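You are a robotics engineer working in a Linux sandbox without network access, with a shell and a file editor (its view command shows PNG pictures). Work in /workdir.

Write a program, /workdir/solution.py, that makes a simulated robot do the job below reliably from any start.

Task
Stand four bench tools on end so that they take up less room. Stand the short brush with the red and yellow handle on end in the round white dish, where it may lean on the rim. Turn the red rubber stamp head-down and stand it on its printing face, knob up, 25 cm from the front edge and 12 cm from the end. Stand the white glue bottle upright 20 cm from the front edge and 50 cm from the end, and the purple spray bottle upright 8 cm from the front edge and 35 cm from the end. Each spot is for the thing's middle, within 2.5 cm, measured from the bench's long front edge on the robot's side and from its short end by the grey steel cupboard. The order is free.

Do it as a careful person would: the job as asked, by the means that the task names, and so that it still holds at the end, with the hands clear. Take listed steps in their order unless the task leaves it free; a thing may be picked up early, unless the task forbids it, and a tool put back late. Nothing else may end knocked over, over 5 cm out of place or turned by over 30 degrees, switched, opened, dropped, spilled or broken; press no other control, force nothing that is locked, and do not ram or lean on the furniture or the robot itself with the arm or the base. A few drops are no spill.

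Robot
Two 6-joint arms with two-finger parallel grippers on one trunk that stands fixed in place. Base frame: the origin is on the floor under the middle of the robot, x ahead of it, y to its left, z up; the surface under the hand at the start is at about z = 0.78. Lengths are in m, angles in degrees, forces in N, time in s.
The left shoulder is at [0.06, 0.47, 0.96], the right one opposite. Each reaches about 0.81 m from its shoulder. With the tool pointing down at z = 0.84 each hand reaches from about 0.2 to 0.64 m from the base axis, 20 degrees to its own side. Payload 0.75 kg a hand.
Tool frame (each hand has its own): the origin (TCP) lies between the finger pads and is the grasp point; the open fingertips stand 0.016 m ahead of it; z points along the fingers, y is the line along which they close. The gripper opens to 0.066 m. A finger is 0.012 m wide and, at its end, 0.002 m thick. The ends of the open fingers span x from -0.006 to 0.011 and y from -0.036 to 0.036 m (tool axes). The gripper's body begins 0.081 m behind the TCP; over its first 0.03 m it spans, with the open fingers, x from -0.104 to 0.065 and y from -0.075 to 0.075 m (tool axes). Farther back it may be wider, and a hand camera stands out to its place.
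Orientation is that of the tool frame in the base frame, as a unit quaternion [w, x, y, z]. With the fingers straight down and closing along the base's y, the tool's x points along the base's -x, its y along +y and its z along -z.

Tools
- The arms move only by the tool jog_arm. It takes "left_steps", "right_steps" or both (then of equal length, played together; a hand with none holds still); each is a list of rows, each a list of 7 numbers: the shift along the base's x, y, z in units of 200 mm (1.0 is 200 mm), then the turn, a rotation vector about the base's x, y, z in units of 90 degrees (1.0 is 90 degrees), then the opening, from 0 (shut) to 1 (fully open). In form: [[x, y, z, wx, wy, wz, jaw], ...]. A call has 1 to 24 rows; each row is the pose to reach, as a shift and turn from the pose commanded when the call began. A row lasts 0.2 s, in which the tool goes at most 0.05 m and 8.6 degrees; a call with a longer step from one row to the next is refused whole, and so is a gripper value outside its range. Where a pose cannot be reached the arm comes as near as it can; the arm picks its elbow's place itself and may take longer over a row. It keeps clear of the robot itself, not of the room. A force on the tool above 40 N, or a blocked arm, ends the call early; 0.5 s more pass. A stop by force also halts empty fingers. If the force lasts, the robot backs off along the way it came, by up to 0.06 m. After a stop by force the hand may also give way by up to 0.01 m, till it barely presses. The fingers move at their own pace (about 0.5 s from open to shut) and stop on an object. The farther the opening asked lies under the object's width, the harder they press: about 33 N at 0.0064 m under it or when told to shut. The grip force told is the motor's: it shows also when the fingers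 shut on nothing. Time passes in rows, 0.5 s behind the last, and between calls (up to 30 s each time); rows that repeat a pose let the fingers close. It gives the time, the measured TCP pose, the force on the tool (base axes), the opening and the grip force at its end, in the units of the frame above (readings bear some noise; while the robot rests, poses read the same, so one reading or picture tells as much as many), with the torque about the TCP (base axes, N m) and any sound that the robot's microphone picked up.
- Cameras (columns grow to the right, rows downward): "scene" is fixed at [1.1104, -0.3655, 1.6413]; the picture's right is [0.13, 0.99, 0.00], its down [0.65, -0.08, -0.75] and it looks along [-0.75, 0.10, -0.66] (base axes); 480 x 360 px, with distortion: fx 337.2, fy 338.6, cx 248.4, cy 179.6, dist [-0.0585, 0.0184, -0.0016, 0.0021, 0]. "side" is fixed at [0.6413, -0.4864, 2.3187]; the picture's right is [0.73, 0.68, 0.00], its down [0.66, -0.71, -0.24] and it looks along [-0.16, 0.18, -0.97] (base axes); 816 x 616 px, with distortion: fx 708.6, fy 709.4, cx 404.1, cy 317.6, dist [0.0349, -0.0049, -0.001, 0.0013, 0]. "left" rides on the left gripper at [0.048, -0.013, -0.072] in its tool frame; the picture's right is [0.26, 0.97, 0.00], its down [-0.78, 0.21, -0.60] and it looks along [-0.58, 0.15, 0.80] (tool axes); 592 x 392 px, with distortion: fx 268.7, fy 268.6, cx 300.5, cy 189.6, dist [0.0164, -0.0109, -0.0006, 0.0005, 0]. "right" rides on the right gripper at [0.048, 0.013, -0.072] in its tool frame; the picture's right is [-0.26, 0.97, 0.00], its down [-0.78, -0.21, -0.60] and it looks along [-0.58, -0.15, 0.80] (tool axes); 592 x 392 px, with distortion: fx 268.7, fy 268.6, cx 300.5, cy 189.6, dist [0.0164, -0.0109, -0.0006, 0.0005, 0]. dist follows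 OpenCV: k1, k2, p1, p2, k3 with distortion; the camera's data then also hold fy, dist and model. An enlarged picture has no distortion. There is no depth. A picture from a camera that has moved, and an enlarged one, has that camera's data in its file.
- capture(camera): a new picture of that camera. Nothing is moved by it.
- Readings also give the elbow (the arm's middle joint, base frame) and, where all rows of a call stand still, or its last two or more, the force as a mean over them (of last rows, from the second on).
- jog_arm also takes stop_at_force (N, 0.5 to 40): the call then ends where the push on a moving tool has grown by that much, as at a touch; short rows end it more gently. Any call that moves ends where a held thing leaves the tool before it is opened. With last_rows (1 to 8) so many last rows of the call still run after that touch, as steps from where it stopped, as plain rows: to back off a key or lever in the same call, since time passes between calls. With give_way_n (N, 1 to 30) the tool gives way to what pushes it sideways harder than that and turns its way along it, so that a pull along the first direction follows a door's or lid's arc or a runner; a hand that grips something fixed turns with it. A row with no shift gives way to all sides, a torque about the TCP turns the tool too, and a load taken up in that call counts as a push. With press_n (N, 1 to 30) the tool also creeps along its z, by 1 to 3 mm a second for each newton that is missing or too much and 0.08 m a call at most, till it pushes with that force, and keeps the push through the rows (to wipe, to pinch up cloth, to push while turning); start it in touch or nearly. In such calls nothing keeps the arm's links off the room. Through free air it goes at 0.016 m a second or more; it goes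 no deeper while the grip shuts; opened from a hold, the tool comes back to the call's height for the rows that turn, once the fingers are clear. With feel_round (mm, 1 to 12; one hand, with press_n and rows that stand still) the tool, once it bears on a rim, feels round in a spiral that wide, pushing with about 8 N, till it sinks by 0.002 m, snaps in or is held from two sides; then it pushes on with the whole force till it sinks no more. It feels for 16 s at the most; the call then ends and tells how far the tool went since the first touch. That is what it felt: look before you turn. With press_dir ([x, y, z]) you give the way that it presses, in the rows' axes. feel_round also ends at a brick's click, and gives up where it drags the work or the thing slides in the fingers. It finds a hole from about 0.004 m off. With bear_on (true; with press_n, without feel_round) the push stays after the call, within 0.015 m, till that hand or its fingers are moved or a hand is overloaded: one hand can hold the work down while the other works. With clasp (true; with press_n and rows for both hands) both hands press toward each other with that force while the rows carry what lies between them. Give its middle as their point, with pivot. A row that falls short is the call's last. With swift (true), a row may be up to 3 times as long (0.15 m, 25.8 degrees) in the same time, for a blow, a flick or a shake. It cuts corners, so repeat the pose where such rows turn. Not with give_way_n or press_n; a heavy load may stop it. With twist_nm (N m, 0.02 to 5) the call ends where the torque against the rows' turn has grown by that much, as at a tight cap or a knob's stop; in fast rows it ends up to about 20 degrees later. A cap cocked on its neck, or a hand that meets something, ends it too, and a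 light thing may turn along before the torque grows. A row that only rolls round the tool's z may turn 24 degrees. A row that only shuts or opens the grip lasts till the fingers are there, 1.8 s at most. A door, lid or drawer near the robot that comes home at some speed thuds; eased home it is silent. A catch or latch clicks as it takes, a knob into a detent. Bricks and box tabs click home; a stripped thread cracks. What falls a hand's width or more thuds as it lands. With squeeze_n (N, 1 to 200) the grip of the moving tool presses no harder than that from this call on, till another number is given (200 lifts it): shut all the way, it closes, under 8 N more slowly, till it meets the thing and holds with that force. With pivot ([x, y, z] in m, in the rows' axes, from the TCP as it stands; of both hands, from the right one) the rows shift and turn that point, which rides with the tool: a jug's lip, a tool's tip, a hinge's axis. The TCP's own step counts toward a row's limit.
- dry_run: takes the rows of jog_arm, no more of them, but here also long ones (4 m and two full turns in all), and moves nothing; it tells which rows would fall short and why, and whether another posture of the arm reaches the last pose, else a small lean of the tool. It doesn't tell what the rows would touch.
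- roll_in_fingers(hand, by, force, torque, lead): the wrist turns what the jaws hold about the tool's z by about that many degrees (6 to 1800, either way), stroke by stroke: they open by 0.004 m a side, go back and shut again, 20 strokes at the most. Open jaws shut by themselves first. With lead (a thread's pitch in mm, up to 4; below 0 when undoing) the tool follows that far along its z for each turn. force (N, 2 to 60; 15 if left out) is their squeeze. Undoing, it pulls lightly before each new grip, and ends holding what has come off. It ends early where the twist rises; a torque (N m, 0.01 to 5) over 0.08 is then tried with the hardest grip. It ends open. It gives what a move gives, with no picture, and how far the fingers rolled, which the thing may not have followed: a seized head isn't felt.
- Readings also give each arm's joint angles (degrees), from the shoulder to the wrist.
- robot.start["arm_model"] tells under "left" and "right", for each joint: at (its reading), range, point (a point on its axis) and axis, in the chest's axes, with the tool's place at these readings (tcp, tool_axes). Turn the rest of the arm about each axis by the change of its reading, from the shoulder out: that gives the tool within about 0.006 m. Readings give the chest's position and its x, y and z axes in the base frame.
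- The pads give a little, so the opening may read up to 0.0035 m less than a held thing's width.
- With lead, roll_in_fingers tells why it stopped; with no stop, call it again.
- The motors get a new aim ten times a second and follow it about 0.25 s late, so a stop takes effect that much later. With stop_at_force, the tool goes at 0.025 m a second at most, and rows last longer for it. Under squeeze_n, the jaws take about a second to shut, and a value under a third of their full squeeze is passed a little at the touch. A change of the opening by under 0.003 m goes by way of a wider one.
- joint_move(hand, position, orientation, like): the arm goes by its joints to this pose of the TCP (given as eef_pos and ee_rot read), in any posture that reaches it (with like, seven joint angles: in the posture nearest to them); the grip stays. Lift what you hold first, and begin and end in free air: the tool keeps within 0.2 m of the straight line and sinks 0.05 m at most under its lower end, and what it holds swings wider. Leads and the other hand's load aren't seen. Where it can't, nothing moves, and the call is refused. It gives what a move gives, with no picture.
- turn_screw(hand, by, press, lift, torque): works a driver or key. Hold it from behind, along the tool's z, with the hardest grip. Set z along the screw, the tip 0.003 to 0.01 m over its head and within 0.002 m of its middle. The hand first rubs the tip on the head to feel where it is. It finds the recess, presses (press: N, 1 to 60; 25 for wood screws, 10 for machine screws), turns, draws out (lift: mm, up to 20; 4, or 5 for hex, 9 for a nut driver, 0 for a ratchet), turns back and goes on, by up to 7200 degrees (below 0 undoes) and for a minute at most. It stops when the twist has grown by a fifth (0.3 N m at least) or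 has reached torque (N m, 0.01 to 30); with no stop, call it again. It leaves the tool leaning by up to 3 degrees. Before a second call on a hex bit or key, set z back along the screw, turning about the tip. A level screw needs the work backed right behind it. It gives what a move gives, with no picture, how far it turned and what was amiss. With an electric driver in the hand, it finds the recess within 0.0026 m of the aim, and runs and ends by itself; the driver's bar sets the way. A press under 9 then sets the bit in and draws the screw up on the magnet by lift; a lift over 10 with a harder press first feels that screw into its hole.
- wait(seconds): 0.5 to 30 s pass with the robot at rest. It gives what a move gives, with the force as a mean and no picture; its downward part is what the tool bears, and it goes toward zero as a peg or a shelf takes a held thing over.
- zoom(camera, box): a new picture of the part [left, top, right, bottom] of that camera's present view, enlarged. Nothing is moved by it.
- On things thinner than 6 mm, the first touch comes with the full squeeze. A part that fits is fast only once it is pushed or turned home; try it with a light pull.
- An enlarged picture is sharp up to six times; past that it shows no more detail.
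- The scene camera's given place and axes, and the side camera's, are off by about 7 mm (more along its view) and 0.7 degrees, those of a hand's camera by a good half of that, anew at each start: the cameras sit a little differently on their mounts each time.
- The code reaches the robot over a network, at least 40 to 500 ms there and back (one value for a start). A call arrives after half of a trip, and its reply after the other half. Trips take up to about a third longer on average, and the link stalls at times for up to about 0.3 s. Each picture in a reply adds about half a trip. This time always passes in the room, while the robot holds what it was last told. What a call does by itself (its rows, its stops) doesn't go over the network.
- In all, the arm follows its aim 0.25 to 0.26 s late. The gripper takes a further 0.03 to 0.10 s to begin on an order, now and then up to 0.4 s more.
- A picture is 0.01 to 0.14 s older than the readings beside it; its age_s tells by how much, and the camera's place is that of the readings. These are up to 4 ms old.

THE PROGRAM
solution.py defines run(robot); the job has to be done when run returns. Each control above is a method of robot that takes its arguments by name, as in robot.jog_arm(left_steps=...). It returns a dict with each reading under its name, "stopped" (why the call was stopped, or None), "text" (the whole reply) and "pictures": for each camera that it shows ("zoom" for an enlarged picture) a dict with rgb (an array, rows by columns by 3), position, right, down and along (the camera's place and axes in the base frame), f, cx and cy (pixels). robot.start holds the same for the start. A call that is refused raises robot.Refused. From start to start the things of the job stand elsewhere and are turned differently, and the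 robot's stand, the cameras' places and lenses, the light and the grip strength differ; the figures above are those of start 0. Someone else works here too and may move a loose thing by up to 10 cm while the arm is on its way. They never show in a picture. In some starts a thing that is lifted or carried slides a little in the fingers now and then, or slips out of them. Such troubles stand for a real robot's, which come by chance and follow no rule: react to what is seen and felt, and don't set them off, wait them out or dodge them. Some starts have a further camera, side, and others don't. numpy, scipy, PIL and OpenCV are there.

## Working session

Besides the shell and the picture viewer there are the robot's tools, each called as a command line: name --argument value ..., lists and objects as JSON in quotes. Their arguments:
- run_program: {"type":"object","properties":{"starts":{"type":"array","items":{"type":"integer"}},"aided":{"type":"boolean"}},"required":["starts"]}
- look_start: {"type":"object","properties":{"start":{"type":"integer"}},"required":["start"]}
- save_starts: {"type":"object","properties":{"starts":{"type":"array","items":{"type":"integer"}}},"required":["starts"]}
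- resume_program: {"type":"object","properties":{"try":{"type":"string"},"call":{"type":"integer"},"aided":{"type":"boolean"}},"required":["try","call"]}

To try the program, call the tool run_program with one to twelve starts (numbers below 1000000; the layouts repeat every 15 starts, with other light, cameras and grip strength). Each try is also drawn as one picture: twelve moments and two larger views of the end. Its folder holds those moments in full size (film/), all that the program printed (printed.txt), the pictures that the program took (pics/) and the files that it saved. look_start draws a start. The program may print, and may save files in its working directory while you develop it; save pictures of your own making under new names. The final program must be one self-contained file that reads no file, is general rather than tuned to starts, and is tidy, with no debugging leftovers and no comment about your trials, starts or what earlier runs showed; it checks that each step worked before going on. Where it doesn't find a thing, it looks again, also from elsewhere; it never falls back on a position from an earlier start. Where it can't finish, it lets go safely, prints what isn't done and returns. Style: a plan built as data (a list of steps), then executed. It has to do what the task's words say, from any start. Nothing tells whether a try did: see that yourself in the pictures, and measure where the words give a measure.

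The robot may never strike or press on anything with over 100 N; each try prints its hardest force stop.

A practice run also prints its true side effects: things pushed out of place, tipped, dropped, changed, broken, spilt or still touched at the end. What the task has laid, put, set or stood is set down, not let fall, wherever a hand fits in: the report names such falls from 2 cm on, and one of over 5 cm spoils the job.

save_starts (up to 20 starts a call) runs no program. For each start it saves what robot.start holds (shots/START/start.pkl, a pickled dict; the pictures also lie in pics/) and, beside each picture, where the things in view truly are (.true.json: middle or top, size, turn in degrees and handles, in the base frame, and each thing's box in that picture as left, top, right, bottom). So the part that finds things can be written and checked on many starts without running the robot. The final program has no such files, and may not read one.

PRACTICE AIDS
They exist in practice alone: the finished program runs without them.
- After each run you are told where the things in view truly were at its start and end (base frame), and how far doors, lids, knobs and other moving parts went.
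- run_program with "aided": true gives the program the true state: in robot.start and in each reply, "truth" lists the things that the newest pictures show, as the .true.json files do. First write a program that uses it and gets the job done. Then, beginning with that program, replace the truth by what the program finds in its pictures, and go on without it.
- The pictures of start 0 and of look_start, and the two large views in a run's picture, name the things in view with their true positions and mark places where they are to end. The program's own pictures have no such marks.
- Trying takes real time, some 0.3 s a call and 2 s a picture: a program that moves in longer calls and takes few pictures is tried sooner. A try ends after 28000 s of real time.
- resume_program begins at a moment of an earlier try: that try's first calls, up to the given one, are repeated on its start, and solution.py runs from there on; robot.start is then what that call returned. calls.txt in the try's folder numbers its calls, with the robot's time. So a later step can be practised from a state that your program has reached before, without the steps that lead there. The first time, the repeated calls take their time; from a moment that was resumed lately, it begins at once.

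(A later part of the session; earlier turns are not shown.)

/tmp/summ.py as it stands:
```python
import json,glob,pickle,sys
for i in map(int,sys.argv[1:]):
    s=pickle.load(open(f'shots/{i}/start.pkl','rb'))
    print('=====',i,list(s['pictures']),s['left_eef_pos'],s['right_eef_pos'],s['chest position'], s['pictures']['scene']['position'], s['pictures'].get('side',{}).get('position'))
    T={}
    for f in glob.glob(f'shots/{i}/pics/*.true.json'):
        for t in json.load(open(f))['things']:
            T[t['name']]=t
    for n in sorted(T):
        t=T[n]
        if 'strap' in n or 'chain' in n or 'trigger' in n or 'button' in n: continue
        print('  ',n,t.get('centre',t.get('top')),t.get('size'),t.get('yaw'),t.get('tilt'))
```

View /workdir/v/all_scene.png

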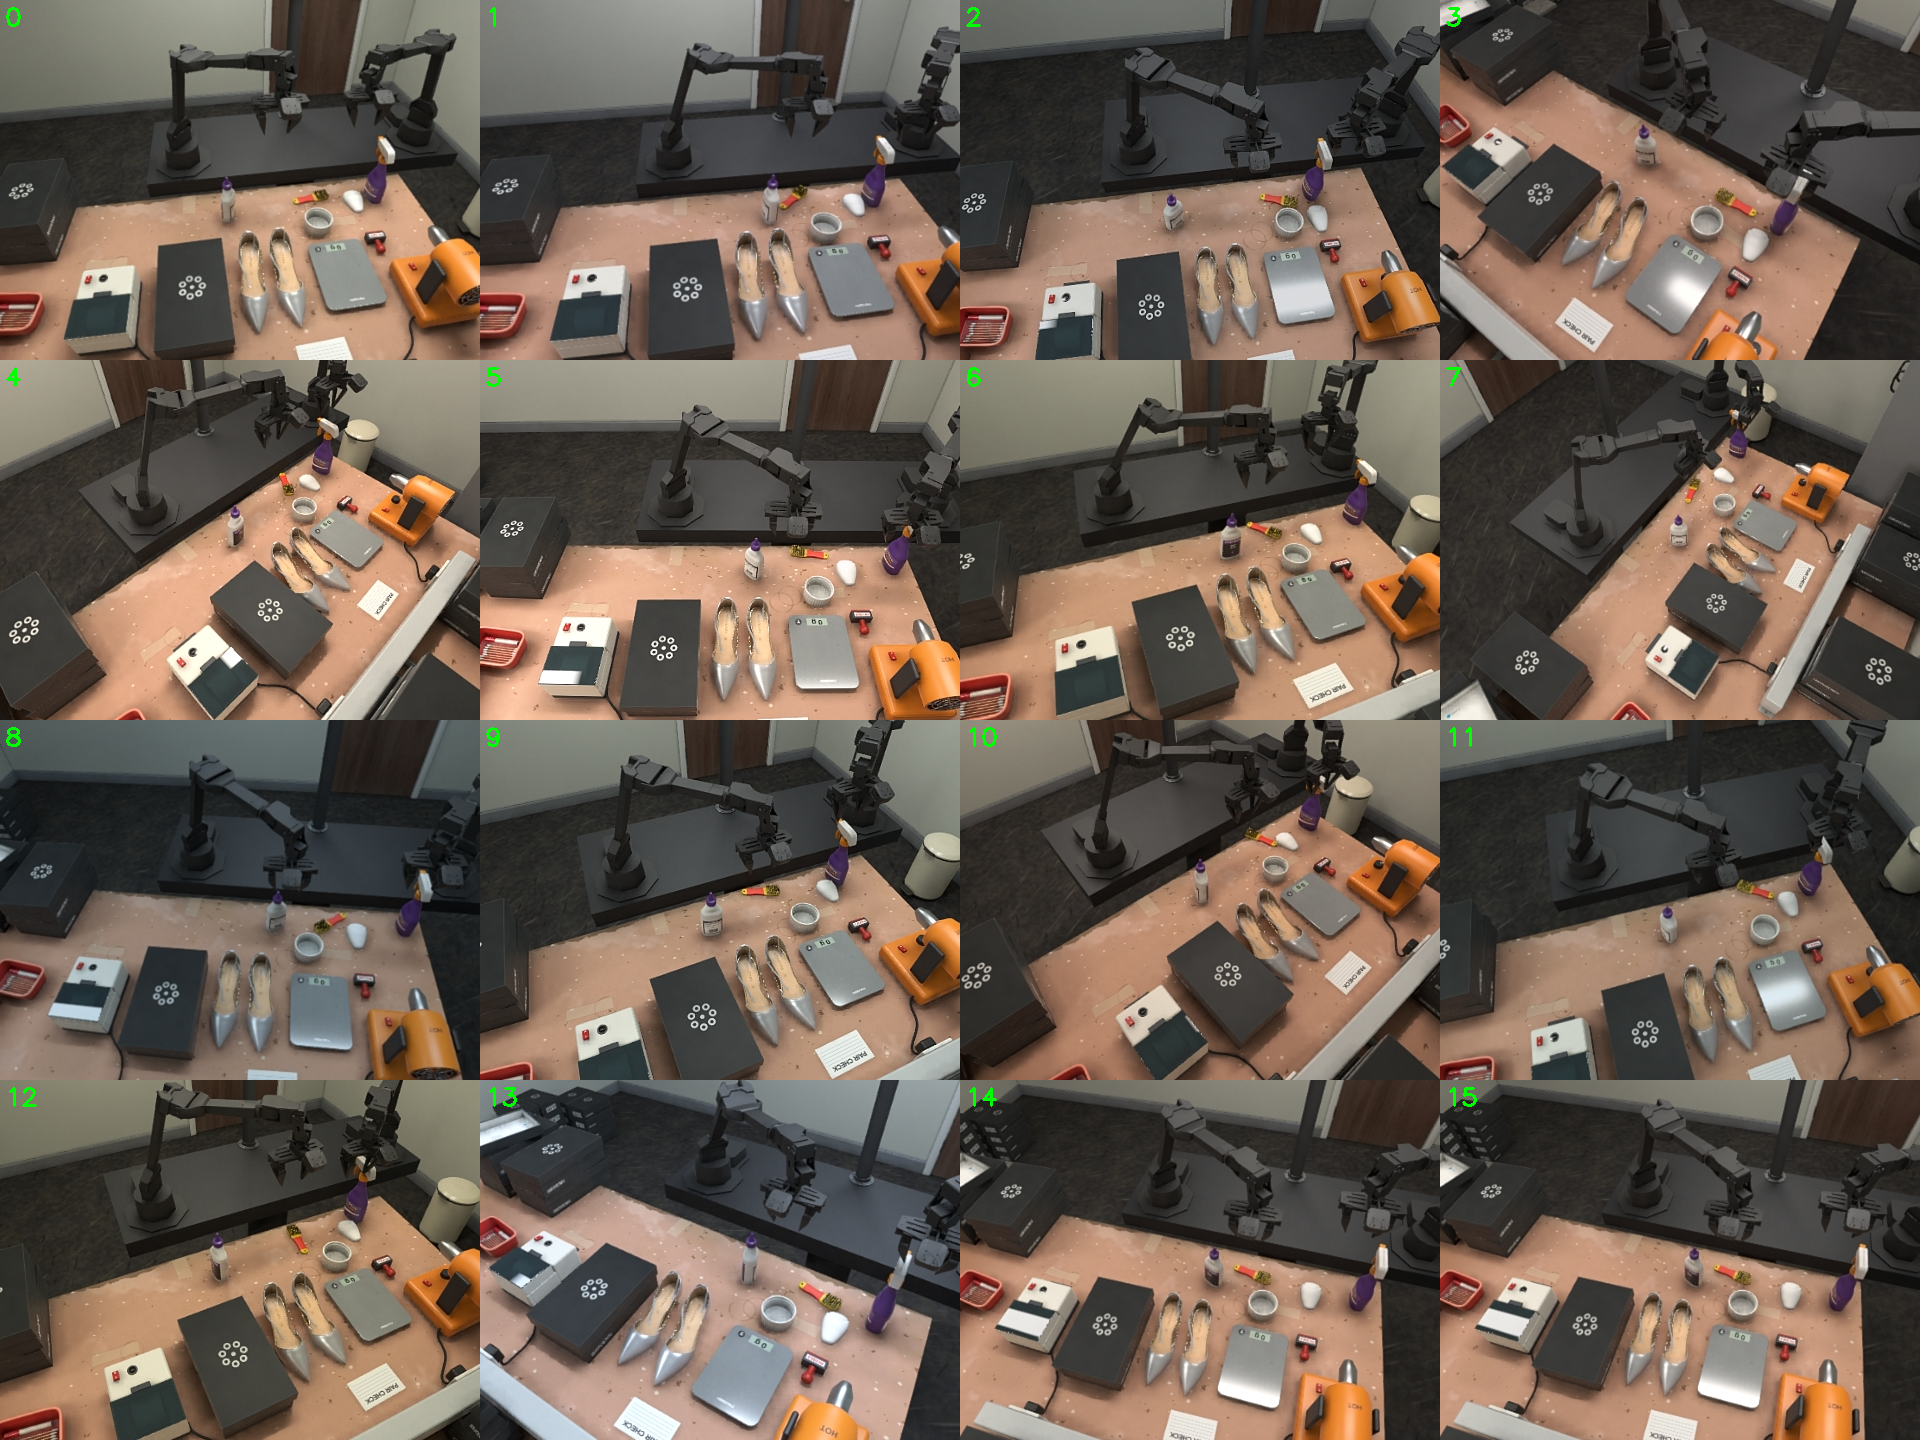

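View /workdir/v/all_side.png

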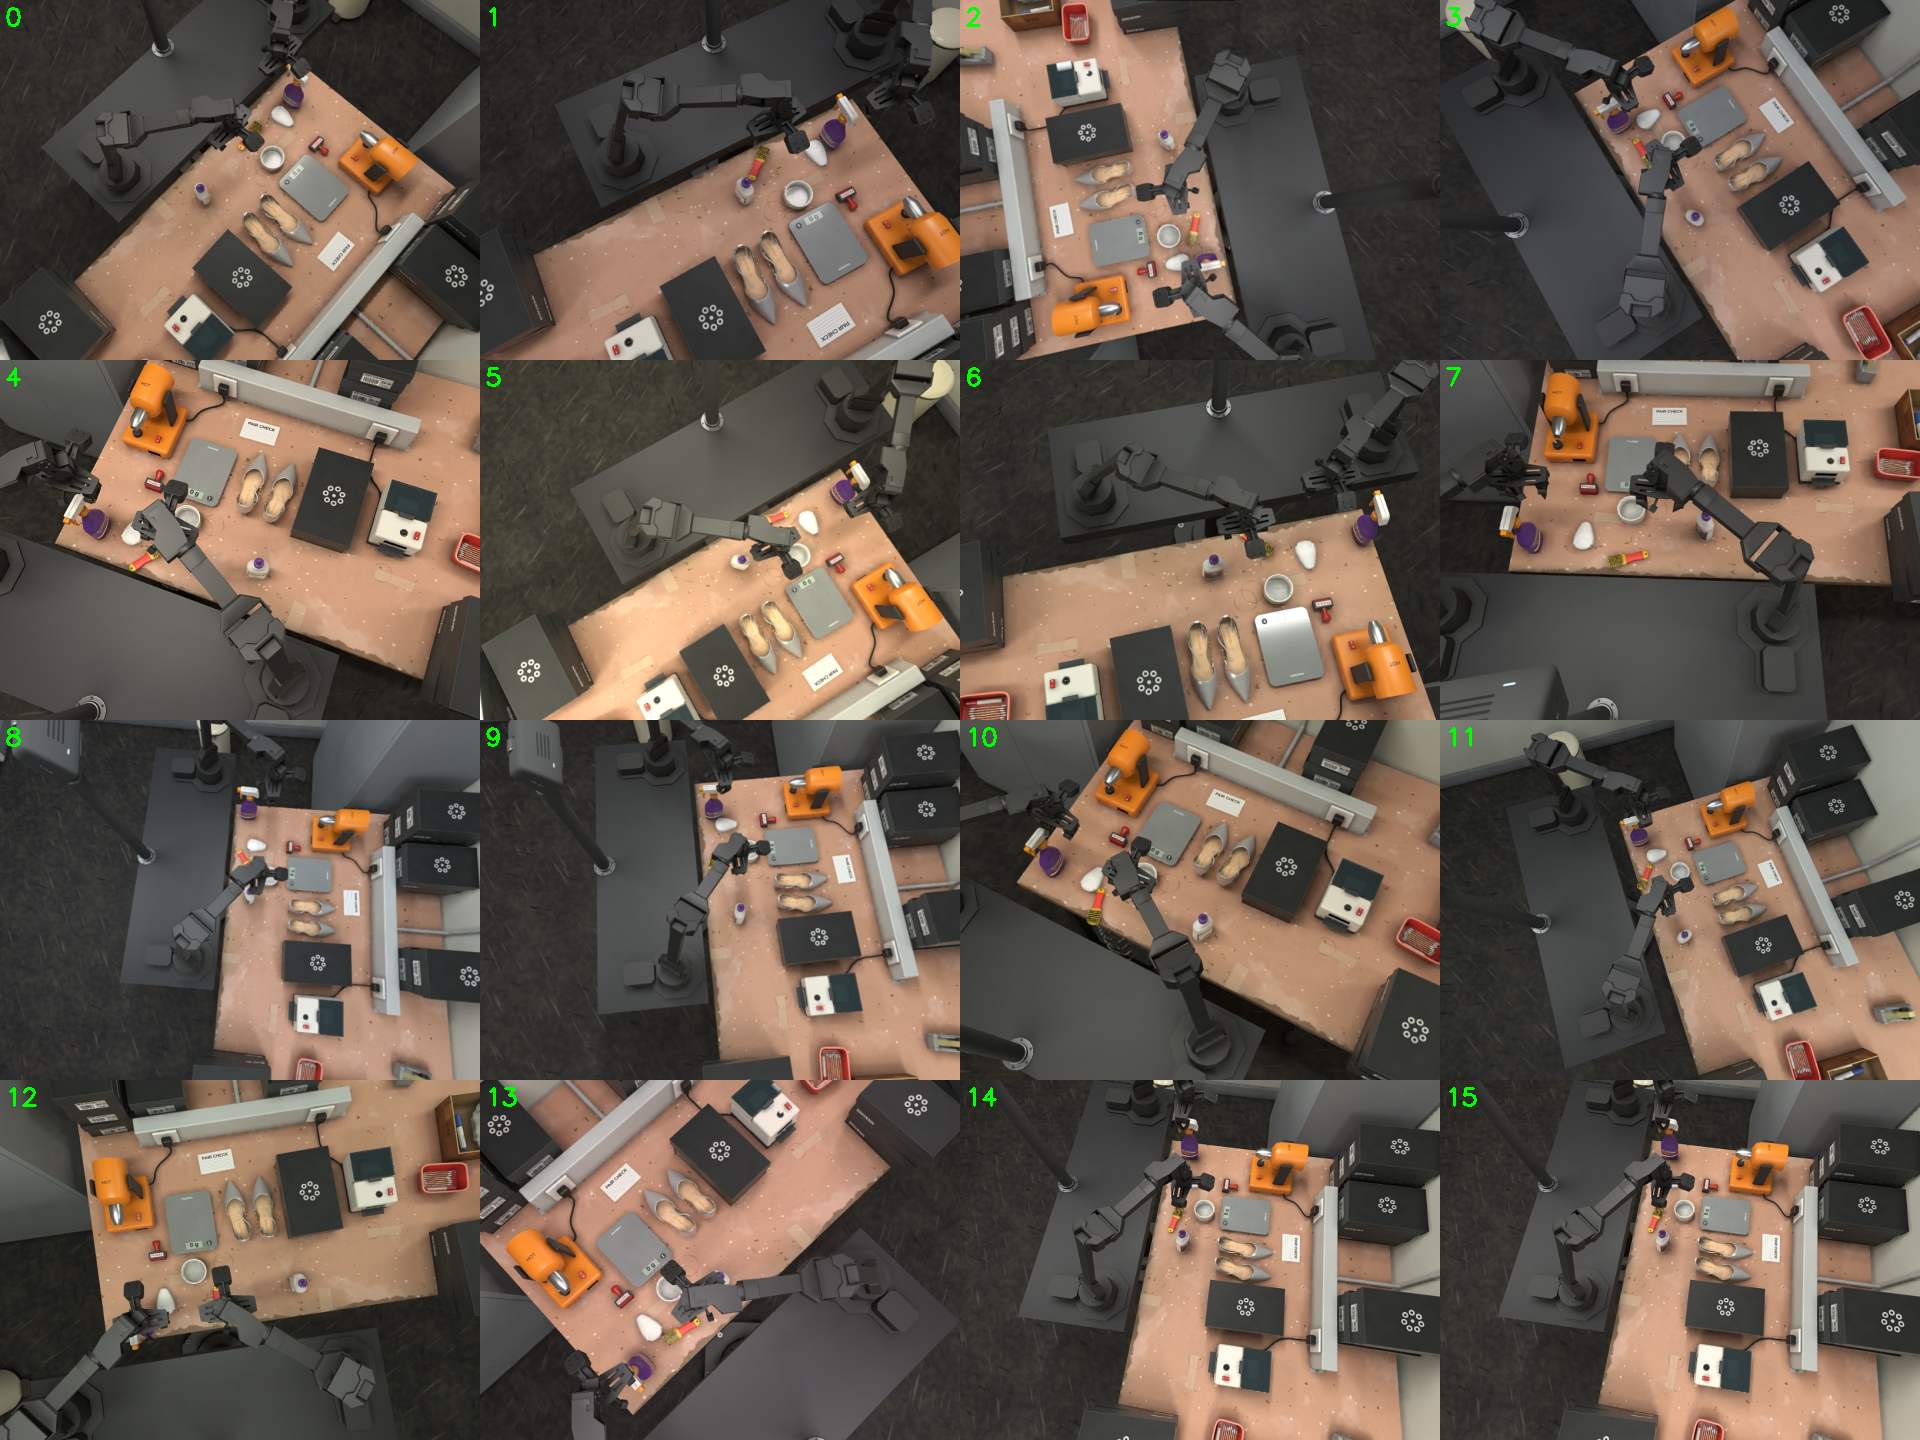

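save_starts --starts '[15,16,17,18,19,20,21,22,23,24,25,26,27,28,29,30,31,32,33,34]'

```text
shots/15: start.pkl, pics/000_scene.true.json, pics/000_right.true.json, pics/000_left.true.json, pics/000_side.true.json
shots/16: start.pkl, pics/000_scene.true.json, pics/000_right.true.json, pics/000_left.true.json, pics/000_side.true.json
shots/17: start.pkl, pics/000_scene.true.json, pics/000_right.true.json, pics/000_left.true.json, pics/000_side.true.json
shots/18: start.pkl, pics/000_scene.true.json, pics/000_right.true.json, pics/000_left.true.json, pics/000_side.true.json
shots/19: start.pkl, pics/000_scene.true.json, pics/000_right.true.json, pics/000_left.true.json, pics/000_side.true.json
shots/20: start.pkl, pics/000_scene.true.json, pics/000_right.true.json, pics/000_left.true.json, pics/000_side.true.json
shots/21: start.pkl, pics/000_scene.true.json, pics/000_right.true.json, pics/000_left.true.json, pics/000_side.true.json
shots/22: start.pkl, pics/000_scene.true.json, pics/000_right.true.json, pics/000_left.true.json, pics/000_side.true.json
shots/23: start.pkl, pics/000_scene.true.json, pics/000_right.true.json, pics/000_left.true.json, pics/000_side.true.json
shots/24: start.pkl, pics/000_scene.true.json, pics/000_right.true.json, pics/000_left.true.json, pics/000_side.true.json
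shots/25: start.pkl, pics/000_scene.true.json, pics/000_right.true.json, pics/000_left.true.json, pics/000_side.true.json
shots/26: start.pkl, pics/000_scene.true.json, pics/000_right.true.json, pics/000_left.true.json, pics/000_side.true.json
shots/27: start.pkl, pics/000_scene.true.json, pics/000_right.true.json, pics/000_left.true.json, pics/000_side.true.json
shots/28: start.pkl, pics/000_scene.true.json, pics/000_right.true.json, pics/000_left.true.json, pics/000_side.true.json
shots/29: start.pkl, pics/000_scene.true.json, pics/000_right.true.json, pics/000_left.true.json, pics/000_side.true.json
shots/30: start.pkl, pics/000_scene.true.json, pics/000_right.true.json, pics/000_left.true.json, pics/000_side.true.json
shots/31: start.pkl, pics/000_scene.true.json, pics/000_right.true.json, pics/000_left.true.json, pics/000_side.true.json
shots/32: start.pkl, pics/000_scene.true.json, pics/000_right.true.json, pics/000_left.true.json, pics/000_side.true.json
shots/33: start.pkl, pics/000_scene.true.json, pics/000_right.true.json, pics/000_left.true.json, pics/000_side.true.json
shots/34: start.pkl, pics/000_scene.true.json, pics/000_right.true.json, pics/000_left.true.json, pics/000_side.true.json
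```

```bash
cd /workdir; cat > solution.py <<'E'
import numpy as np, cv2, pickle
def proj(p,X):
    d=np.array(X)-p['position']
    x,y,z=d@p['right'],d@p['down'],d@p['along']
    return p['cx']+p['f']*x/z,p['cy']+p['f']*y/z, p['f']/z
def run(robot):
    s=robot.start
    print(dir(robot))
    print(s.keys())
    T={t['name']:t for t in s['truth']} if isinstance(s['truth'],list) else s['truth']
    print(type(s['truth']), str(s['truth'])[:1500])
    r=robot.jog_arm(left_steps=[[0,0.1*i,0.1*min(i,5),0,0,0,1] for i in range(1,11)],right_steps=[[0,-0.15*i,0.1*min(i,5),0,0,0,1] for i in range(1,11)])
    print(r['text']); print(r.keys(), r['pictures'].keys())
    for n in ['suede brush','shoe cleaner spray','pre-inked stamp','glue bottle','dipping dish']:
        for cam in ('scene','side'):
            p=s['pictures'][cam]
            u,v,k=proj(p,T[n]['centre'])
            h=k*max(T[n]['size'])*0.7
            r=robot.zoom(camera=cam,box=[int(u-h*4/3),int(v-h),int(u+h*4/3),int(v+h)])
            z=r['pictures']['zoom']
            print(n,cam,{a:(b.shape if a=='rgb' else b) for a,b in z.items()})
    print(r['text'], r.keys())
E
```

```text
(no output)
```

run_program --starts '[0]' --aided true

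```text
start 0: the program ran to its end; ended at 5 s after 11 calls; force stops 0; side effects: none; picture: runs/003_start0/film.png
truly, at the start (base frame, m): suede brush middle [0.285, -0.028, 0.79], turned 98.0 degrees; dip dish top [0.413, -0.041, 0.788], turned -18.0 degrees; shoe cleaner spray middle [0.298, 0.197, 0.892], turned 0.0 degrees; bench end top [0.37, 0.11, 0.78], turned -90.0 degrees; pre-inked stamp middle [0.516, 0.121, 0.795], turned -91.0 degrees; glue bottle middle [0.321, -0.323, 0.867], turned -21.0 degrees; packing strip top [0.34, -0.47, 0.78], turned -90.0 degrees; shoe cleaner spray trigger middle [0.267, 0.197, 0.96], turned to -0.0 degrees (shut 0.0, open 20.0); solid toe form middle [0.326, 0.12, 0.796], turned -90.0 degrees; short end of the ankle strap middle [0.511, -0.179, 0.866]; short end of the ankle strap middle [0.512, -0.267, 0.866]; dipping dish middle [0.413, -0.041, 0.803], turned -18.0 degrees; ankle strap middle [0.548, -0.212, 0.843]; ankle strap middle [0.544, -0.303, 0.841]; silver left shoe ankle chain middle [0.569, -0.219, 0.827], turned to 0.0 degrees (shut -70.0, open 70.0); parcel scale tare button middle [0.514, -0.07, 0.799], slid to -0.0 (shut 0.0, open 0.002)
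truly, at the end (base frame, m): suede brush middle [0.285, -0.028, 0.79], turned 98.0 degrees; dip dish top [0.413, -0.041, 0.788], turned -18.0 degrees; shoe cleaner spray middle [0.298, 0.197, 0.892], turned 0.0 degrees; bench end top [0.37, 0.11, 0.78], turned -90.0 degrees; pre-inked stamp middle [0.516, 0.121, 0.795], turned -91.0 degrees; glue bottle middle [0.321, -0.323, 0.867], turned -21.0 degrees; packing strip top [0.34, -0.47, 0.78], turned -90.0 degrees; shoe cleaner spray trigger middle [0.267, 0.197, 0.96], turned to -0.0 degrees (shut 0.0, open 20.0); solid toe form middle [0.326, 0.12, 0.796], turned -90.0 degrees; short end of the ankle strap middle [0.512, -0.267, 0.866]
truly, parts that move: shoe cleaner spray trigger turns from 0 (shut) to 20 (open) degrees: -0 at the start, -0 to -0 on the way, -0 at the end; silver left shoe ankle chain turns from -70 (shut) to 70 (open) degrees: 0 at the start, 0 to 0 on the way, 0 at the end; parcel scale tare button slides from 0 (shut) to 2 (open) mm: -0 at the start, -0 to -0 on the way, -0 at the end
 'along': array([-0.1625,  0.1754, -0.971 ]), 'f': 5365.3, 'cx': 246.1, 'cy': 956.1, 'age_s': 0.09, 'rgb': (612, 816, 3)}
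shoe cleaner spray scene {'position': array([ 1.1104, -0.3655,  1.6413]), 'right': array([0.1266, 0.992 , 0.    ]), 'down': array([ 0.6518, -0.0832, -0.7538]), 'along': array([-0.7478,  0.0954, -0.6571]), 'f': 1295.3, 'cx': -275.5, 'cy': 192.3, 'age_s': 0.111, 'rgb': (358, 480, 3)}
shoe cleaner spray side {'position': array([ 0.6413, -0.4864,  2.3187]), 'right': array([0.7335, 0.6796, 0.    ]), 'down': array([ 0.6599, -0.7123, -0.2392]), 'along': array([-0.1625,  0.1754, -0.971 ]), 'f': 3050.4, 'cx': -2.9, 'cy': 1029.5, 'age_s': 0.109, 'rgb': (612, 816, 3)}
pre-inked stamp scene {'position': array([ 1.1104, -0.3655,  1.6413]), 'right': array([0.1266, 0.992 , 0.    ]), 'down': array([ 0.6518, -0.0832, -0.7538]), 'along': array([-0.7478,  0.0954, -0.6571]), 'f': 3573.1, 'cx': -1156.9, 'cy': -540.9, 'age_s': 0.064, 'rgb': (358, 480, 3)}
pre-inked stamp side {'position': array([ 0.6413, -0.4864,  2.3187]), 'right': array([0.7335, 0.6796, 0.    ]), 'down': array([ 0.6599, -0.7123, -0.2392]), 'along': array([-0.1625,  0.1754, -0.971 ]), 'f': 9659.5, 'cx': -1514.4, 'cy': 1217.2, 'age_s': 0.062, 'rgb': (612, 816, 3)}
glue bottle scene {'position': array([ 1.1104, -0.3655,  1.6413]), 'right': array([0.1266, 0.992 , 0.    ]), 'down': array([ 0.6518, -0.0832, -0.7538]), 'along': array([-0.7478,  0.0954, -0.6571]), 'f': 1610.0, 'cx': 328.5, 'cy': 83.6, 'age_s': 0.093, 'rgb': (358, 480, 3)}
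glue bottle side {'position': array([ 0.6413, -0.4864,  2.3187]), 'right': array([0.7335, 0.6796, 0.    ]), 'down': array([ 0.6599, -0.7123, -0.2392]), 'along': array([-0.1625,  0.1754, -0.971 ]), 'f': 3711.5, 'cx': 720.0, 'cy': 259.2, 'age_s': 0.082, 'rgb': (612, 816, 3)}
dipping dish scene {'position': array([ 1.1104, -0.3655,  1.6413]), 'right': array([0.1266, 0.992 , 0.    ]), 'down': array([ 0.6518, -0.0832, -0.7538]), 'along': array([-0.7478,  0.0954, -0.6571]), 'f': 3145.3, 'cx': -425.9, 'cy': -244.7, 'age_s': 0.113, 'rgb': (358, 480, 3)}
dipping dish side {'position': array([ 0.6413, -0.4864,  2.3187]), 'right': array([0.7335, 0.6796, 0.    ]), 'down': array([ 0.6599, -0.7123, -0.2392]), 'along': array([-0.1625,  0.1754, -0.971 ]), 'f': 7719.1, 'cx': -238.4, 'cy': 823.6, 'age_s': 0.101, 'rgb': (612, 816, 3)}
10.89 times; it has an f, cx and cy of its own dict_keys(['stopped', 'text', '10.89 times; it has an f, cx and cy of its own', 'truth', 'pictures'])
```

```bash
cd /workdir; ls -R runs/003_start0; head -c 5000 runs/003_start0/printed.txt; cat runs/003_start0/calls.txt; python3 /tmp/summ.py 15 16 21 30 | cut -c1-200
```

```text
runs/003_start0:
calls.txt
film
film.png
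pics
printed.txt
solution.py

runs/003_start0/film:
00_0s.png
01_0s.png
02_0s.png
03_0s.png
04_0s.png
05_0s.png
06_5s.png
07_5s.png
08_5s.png
09_5s.png
10_5s.png
11_5s.png

runs/003_start0/pics:
000_left.json
000_left.png
000_right.json
000_right.png
000_scene.json
000_scene.png
000_side.json
000_side.png
002_zoom.json
002_zoom.png
003_zoom.json
003_zoom.png
004_zoom.json
004_zoom.png
005_zoom.json
005_zoom.png
006_zoom.json
006_zoom.png
007_zoom.json
007_zoom.png
008_zoom.json
008_zoom.png
009_zoom.json
009_zoom.png
010_zoom.json
010_zoom.png
011_zoom.json
011_zoom.png
['Refused', '__class__', '__delattr__', '__dict__', '__dir__', '__doc__', '__eq__', '__firstlineno__', '__format__', '__ge__', '__getattr__', '__getattribute__', '__getstate__', '__gt__', '__hash__', '__init__', '__init_subclass__', '__le__', '__lt__', '__module__', '__ne__', '__new__', '__reduce__', '__reduce_ex__', '__repr__', '__setattr__', '__sizeof__', '__static_attributes__', '__str__', '__subclasshook__', '__weakref__', '_answer', '_n', 'start']
dict_keys(['stopped', 'text', 't', 'left_eef_pos', 'left_ee_rot', 'left_ft_force', 'left_ft_torque', 'left_grip_width', 'left_finger_force', 'left_joint angles', 'left_elbow', 'right_eef_pos', 'right_ee_rot', 'right_ft_force', 'right_ft_torque', 'right_grip_width', 'right_finger_force', 'right_joint angles', 'right_elbow', 'chest position', 'chest axes', 'truth', 'pictures', 'arm_model'])
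<class 'list'> [{'name': 'suede brush', 'centre': [0.285, -0.028, 0.79], 'size': [0.132, 0.04, 0.02], 'yaw': 98.0, 'tilt': 0, 'foot_top_z': [0.78, 0.8]}, {'name': 'dip dish', 'top': [0.413, -0.041, 0.788], 'size': [0.058, 0.058], 'yaw': -18.0}, {'name': 'shoe cleaner spray', 'centre': [0.298, 0.197, 0.892], 'size': [0.099, 0.052, 0.225], 'yaw': 0.0, 'tilt': 0, 'foot_top_z': [0.78, 1.005]}, {'name': 'bench end', 'top': [0.37, 0.11, 0.78], 'size': [0.4, 0.31], 'yaw': -90.0}, {'name': 'pre-inked stamp', 'centre': [0.516, 0.121, 0.795], 'size': [0.06, 0.03, 0.072], 'yaw': -91.0, 'tilt': 90, 'foot_top_z': [0.78, 0.81]}, {'name': 'glue bottle', 'centre': [0.321, -0.323, 0.867], 'size': [0.066, 0.042, 0.175], 'yaw': -21.0, 'tilt': 0, 'foot_top_z': [0.78, 0.955]}, {'name': 'packing strip', 'top': [0.34, -0.47, 0.78], 'size': [0.74, 0.25], 'yaw': -90.0}, {'name': 'shoe cleaner spray trigger', 'centre': [0.267, 0.197, 0.96], 'handles': [[0.26, 0.197, 0.955]], 'moves': 'turns', 'axis': [0.0, -1.0, 0.0], 'pivot': [0.271, 0.197, 0.983], 'now': -0.0, 'shut_open': [0.0, 20.0]}, {'name': 'solid toe form', 'centre': [0.326, 0.12, 0.796], 'size': [0.068, 0.097, 0.032], 'yaw': -90.0, 'tilt': 0, 'foot_top_z': [0.78, 0.812]}, {'name': 'short end of the ankle strap', 'centre': [0.511, -0.179, 0.866], 'corners': [[0.535, -0.178, 0.839], [0.535, -0.178, 0.839], [0.495, -0.183, 0.892], [0.492, -0.188, 0.89]], 'top_z': 0.892}, {'name': 'short end of the ankle strap', 'centre': [0.512, -0.267, 0.866], 'corners': [[0.
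t: 2.6
left_eef_pos: [0.2653, 0.3214, 1.1782]
left_ee_rot: [-0.004, 0.002, 1.0, 0.002]
left_ft_force: [7.9, -7.0, 8.2]
left_ft_torque: [-0.29, -0.35, 0.02]
left_grip_width: 0.0661
left_finger_force: 0.0
left_joint angles: [35.8, -15.4, 0.0, 83.3, 0.2, 112.8, 35.6]
left_elbow: [0.0409, 0.4835, 1.2648]
right_eef_pos: [0.319, -0.4669, 1.2098]
right_ee_rot: [-0.009, -0.001, 1.0, 0.004]
right_ft_force: [11.5, 0.4, 9.2]
right_ft_torque: [-0.04, -0.14, -0.06]
right_grip_width: 0.0661
right_finger_force: 0.2
right_joint angles: [0.4, -11.4, 0.0, 72.7, 0.4, 119.6, 0.5]
right_elbow: [0.0589, -0.4692, 1.269]
left joints allow a turn about the tool's z of: [210.0, -140.0]
right joints allow a turn about the tool's z of: [170.0, -170.0]
chest position: [0.0, -0.0, 0.9599]
chest axes: [[1.0, 0.0, 0.0], [0.0, 1.0, 0.0], [0.0, 0.0, 1.0]]
dict_keys(['stopped', 'text', 't', 'left_eef_pos', 'left_ee_rot', 'left_ft_force', 'left_ft_torque', 'left_grip_width', 'left_finger_force', 'left_joint angles', 'left_elbow', 'right_eef_pos', 'right_ee_rot', 'right_ft_force', 'right_ft_torque', 'right_grip_width', 'right_finger_force', 'right_joint angles', 'right_elbow', "left joints allow a turn about the tool's z of", "right joints allow a turn about the tool's z of", 'chest position', 'chest axes', 'truth', 'pictures']) dict_keys([])
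suede brush scene {'position': array([ 1.1104, -0.3655,  1.6413]), 'right': array([0.1266, 0.992 , 0.    ]), 'down': array([ 0.6518, -0.0832, -0.7538]), 'along': array([-0.7478,  0.0954, -0.6571]), 'f': 2321.1, 'cx': -202.7, 'cy': 38.1, 'age_s': 0.101, 'rgb': (358, 480, 3)}
suede brush side {'position': array([ 0.6413, -0.4864,  2.3187]), 'right': array([0.7335, 0.6796, 0.    ]), 'down': array([ 0.6599, -0.7123, -0.2392]), 'along': array([-0.1625,  0.1754, -0.971 ]), 'f': 5365.3, 'cx': 246.1, 'cy': 956.1, 'age_s': 0.09, 'rgb': (612, 816, 3)}
shoe cleaner spray scene {'position': array([ 1.1104, -0.3655,  1.6413]), 'right': array([0.1266, 0.992 , 0.    ]), 'down': array([ 0.6518, -0.0832, -0.7538]), 'along': array([-0.7478,  0.0954, -0.6571]), 'f': 1295.3, 'cx': -275.5, 'cy': 192.3, 'age_s': 0.111, 'rgb': (358, 480, 3)}
shoe cleaner spray side {'position': array([ 0.6413, -0.4864,  2.3187]), 'right': array([0.7335, 0.6796, 0.    ]), 'down': array([ 0.6599, -0.7123, -0.2392]), 'along': array([-0.1625,  0.1754, -0.971 ]), 'f': 3050.4, 'cx': -2.9, 'cy': 1029.5, 'age_s': 0.109, 'rgb': (612, 816, 3)}
pre-inked stamp scene {'position': array([ 1.1104, -0.3655,  1.6413]), 'right': array([0.1266, 0.992 , 0.    ]), 'down': array([ 0.6518, -0.0832, -0.7538]), 'along': array([-0.7478,  0.0954, -0.61 2.6 s jog_arm
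2 2.8 s zoom
3 3.0 s zoom
4 3.2 s zoom
5 3.4 s zoom
6 3.6 s zoom
7 3.8 s zoom
8 4.0 s zoom
9 4.2 s zoom
10 4.5 s zoom
11 4.7 s zoom
===== 15 ['scene', 'right', 'left', 'side'] [0.3301, 0.1261, 0.9981] [0.3359, -0.1105, 0.9976] [-0.0001, -0.0, 0.96] [ 1.0616 -0.3582  1.6971] [ 0.3228 -0.0679  2.0116]
   bench end [0.37, 0.11, 0.78] [0.4, 0.31] -90.0 None
   dip dish [0.413, -0.041, 0.788] [0.058, 0.058] -18.0 None
   dipping dish [0.413, -0.041, 0.803] [0.09, 0.088, 0.046] -18.0 0
   glue bottle [0.321, -0.323, 0.867] [0.066, 0.042, 0.175] -21.0 0
   left party shoe [0.611, -0.185, 0.834] [0.076, 0.247, 0.108] -86.0 0
   packing strip [0.34, -0.47, 0.78] [0.74, 0.25] -90.0 None
   pre-inked stamp [0.516, 0.121, 0.795] [0.06, 0.03, 0.072] -91.0 90
   shoe cleaner spray [0.298, 0.197, 0.892] [0.099, 0.052, 0.225] 0.0 0
   solid toe form [0.326, 0.12, 0.796] [0.068, 0.097, 0.032] -90.0 0
   suede brush [0.285, -0.028, 0.79] [0.132, 0.04, 0.02] 98.0 0
===== 16 ['scene', 'right', 'left', 'side'] [0.3049, 0.1807, 1.0852] [0.3303, -0.1277, 1.051] [0.0, -0.0, 0.9599] [1.1348 0.1109 1.4874] [ 0.437  -0.6646  1.9443]
   bench end [0.37, 0.11, 0.78] [0.4, 0.31] -90.0 None
   dip dish [0.426, -0.022, 0.788] [0.058, 0.058] -81.0 None
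   dipping dish [0.426, -0.022, 0.803] [0.09, 0.088, 0.046] -81.0 0
   glue bottle [0.339, -0.175, 0.867] [0.066, 0.042, 0.175] -176.0 0
   packing strip [0.34, -0.47, 0.78] [0.74, 0.25] -90.0 None
   pre-inked stamp [0.516, 0.121, 0.795] [0.06, 0.03, 0.072] -91.0 90
   shoe cleaner spray [0.294, 0.185, 0.892] [0.099, 0.052, 0.225] 0.0 0
   solid toe form [0.326, 0.12, 0.796] [0.068, 0.097, 0.032] -90.0 0
   suede brush [0.264, -0.076, 0.79] [0.132, 0.04, 0.02] 129.0 0
===== 21 ['scene', 'right', 'left', 'side'] [0.3029, 0.1846, 1.1085] [0.2863, -0.0466, 1.068] [-0.0001, 0.0001, 0.96] [ 1.1486 -0.5527  1.5842] [ 0.8197 -0.4771  2.2824]
   bench end [0.42, 0.16, 0.78] [0.4, 0.31] -90.0 None
   dip dish [0.475, 0.045, 0.788] [0.058, 0.058] 12.0 None
   dipping dish [0.475, 0.045, 0.803] [0.09, 0.088, 0.046] 12.0 0
   glue bottle [0.374, -0.143, 0.867] [0.066, 0.042, 0.175] 92.0 0
   packing strip [0.39, -0.42, 0.78] [0.74, 0.25] -90.0 None
   pre-inked stamp [0.566, 0.171, 0.795] [0.06, 0.03, 0.072] -91.0 90
   shoe cleaner spray [0.334, 0.363, 0.892] [0.099, 0.052, 0.225] 0.0 0
   solid toe form [0.376, 0.17, 0.796] [0.068, 0.097, 0.032] -90.0 0
   suede brush [0.301, 0.018, 0.79] [0.132, 0.04, 0.02] 41.0 0
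===== 30 ['scene', 'right', 'left', 'side'] [0.378, 0.1794, 0.9983] [0.2646, -0.1186, 1.0834] [-0.0002, -0.0002, 0.9599] [ 0.5512 -0.8436  1.822 ] [ 0.7189 -0.2466  2.3144]
   bench end [0.37, 0.11, 0.78] [0.4, 0.31] -90.0 None
   blower head [0.728, 0.2, 0.945] None None None
   blower switch [0.639, 0.16, 0.836] None None None
   dip dish [0.413, -0.041, 0.788] [0.058, 0.058] -18.0 None
   dipping dish [0.413, -0.041, 0.803] [0.09, 0.088, 0.046] -18.0 0
   glue bottle [0.321, -0.323, 0.867] [0.066, 0.042, 0.175] -21.0 0
   heat dial [0.638, 0.235, 0.84] None None None
   packing strip [0.34, -0.47, 0.78] [0.74, 0.25] -90.0 None
   pre-inked stamp [0.516, 0.121, 0.795] [0.06, 0.03, 0.072] -91.0 90
   shoe cleaner spray [0.298, 0.197, 0.892] [0.099, 0.052, 0.225] 0.0 0
   solid toe form [0.326, 0.12, 0.796] [0.068, 0.097, 0.032] -90.0 0
   suede brush [0.285, -0.028, 0.79] [0.132, 0.04, 0.02] 98.0 0
```

```bash
cd /workdir; cat > mos.py <<'E'
import cv2,numpy as np,sys
def mosaic(files,out,cols=3,w=600,h=450,labels=None):
    ims=[]
    for k,f in enumerate(files):
        im=cv2.imread(f) if isinstance(f,str) else f
        s=min(w/im.shape[1],h/im.shape[0])
        im=cv2.resize(im,None,fx=s,fy=s,interpolation=cv2.INTER_AREA if s<1 else cv2.INTER_CUBIC)
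        c=np.zeros((h,w,3),np.uint8); c[:im.shape[0],:im.shape[1]]=im[:h,:w]
        lab=labels[k] if labels else (f.split('/')[-1] if isinstance(f,str) else str(k))
        cv2.putText(c,lab,(5,16),0,0.5,(0,255,0),1)
        ims.append(c)
    while len(ims)%cols: ims.append(np.zeros((h,w,3),np.uint8))
    cv2.imwrite(out,np.vstack([np.hstack(ims[i:i+cols]) for i in range(0,len(ims),cols)]))
if __name__=='__main__':
    mosaic(sys.argv[5:],sys.argv[1],int(sys.argv[2]),int(sys.argv[3]),int(sys.argv[4]))
E
python3 mos.py v/a.png 4 480 360 runs/003_start0/pics/0*zoom.png
```

```text
(no output)
```

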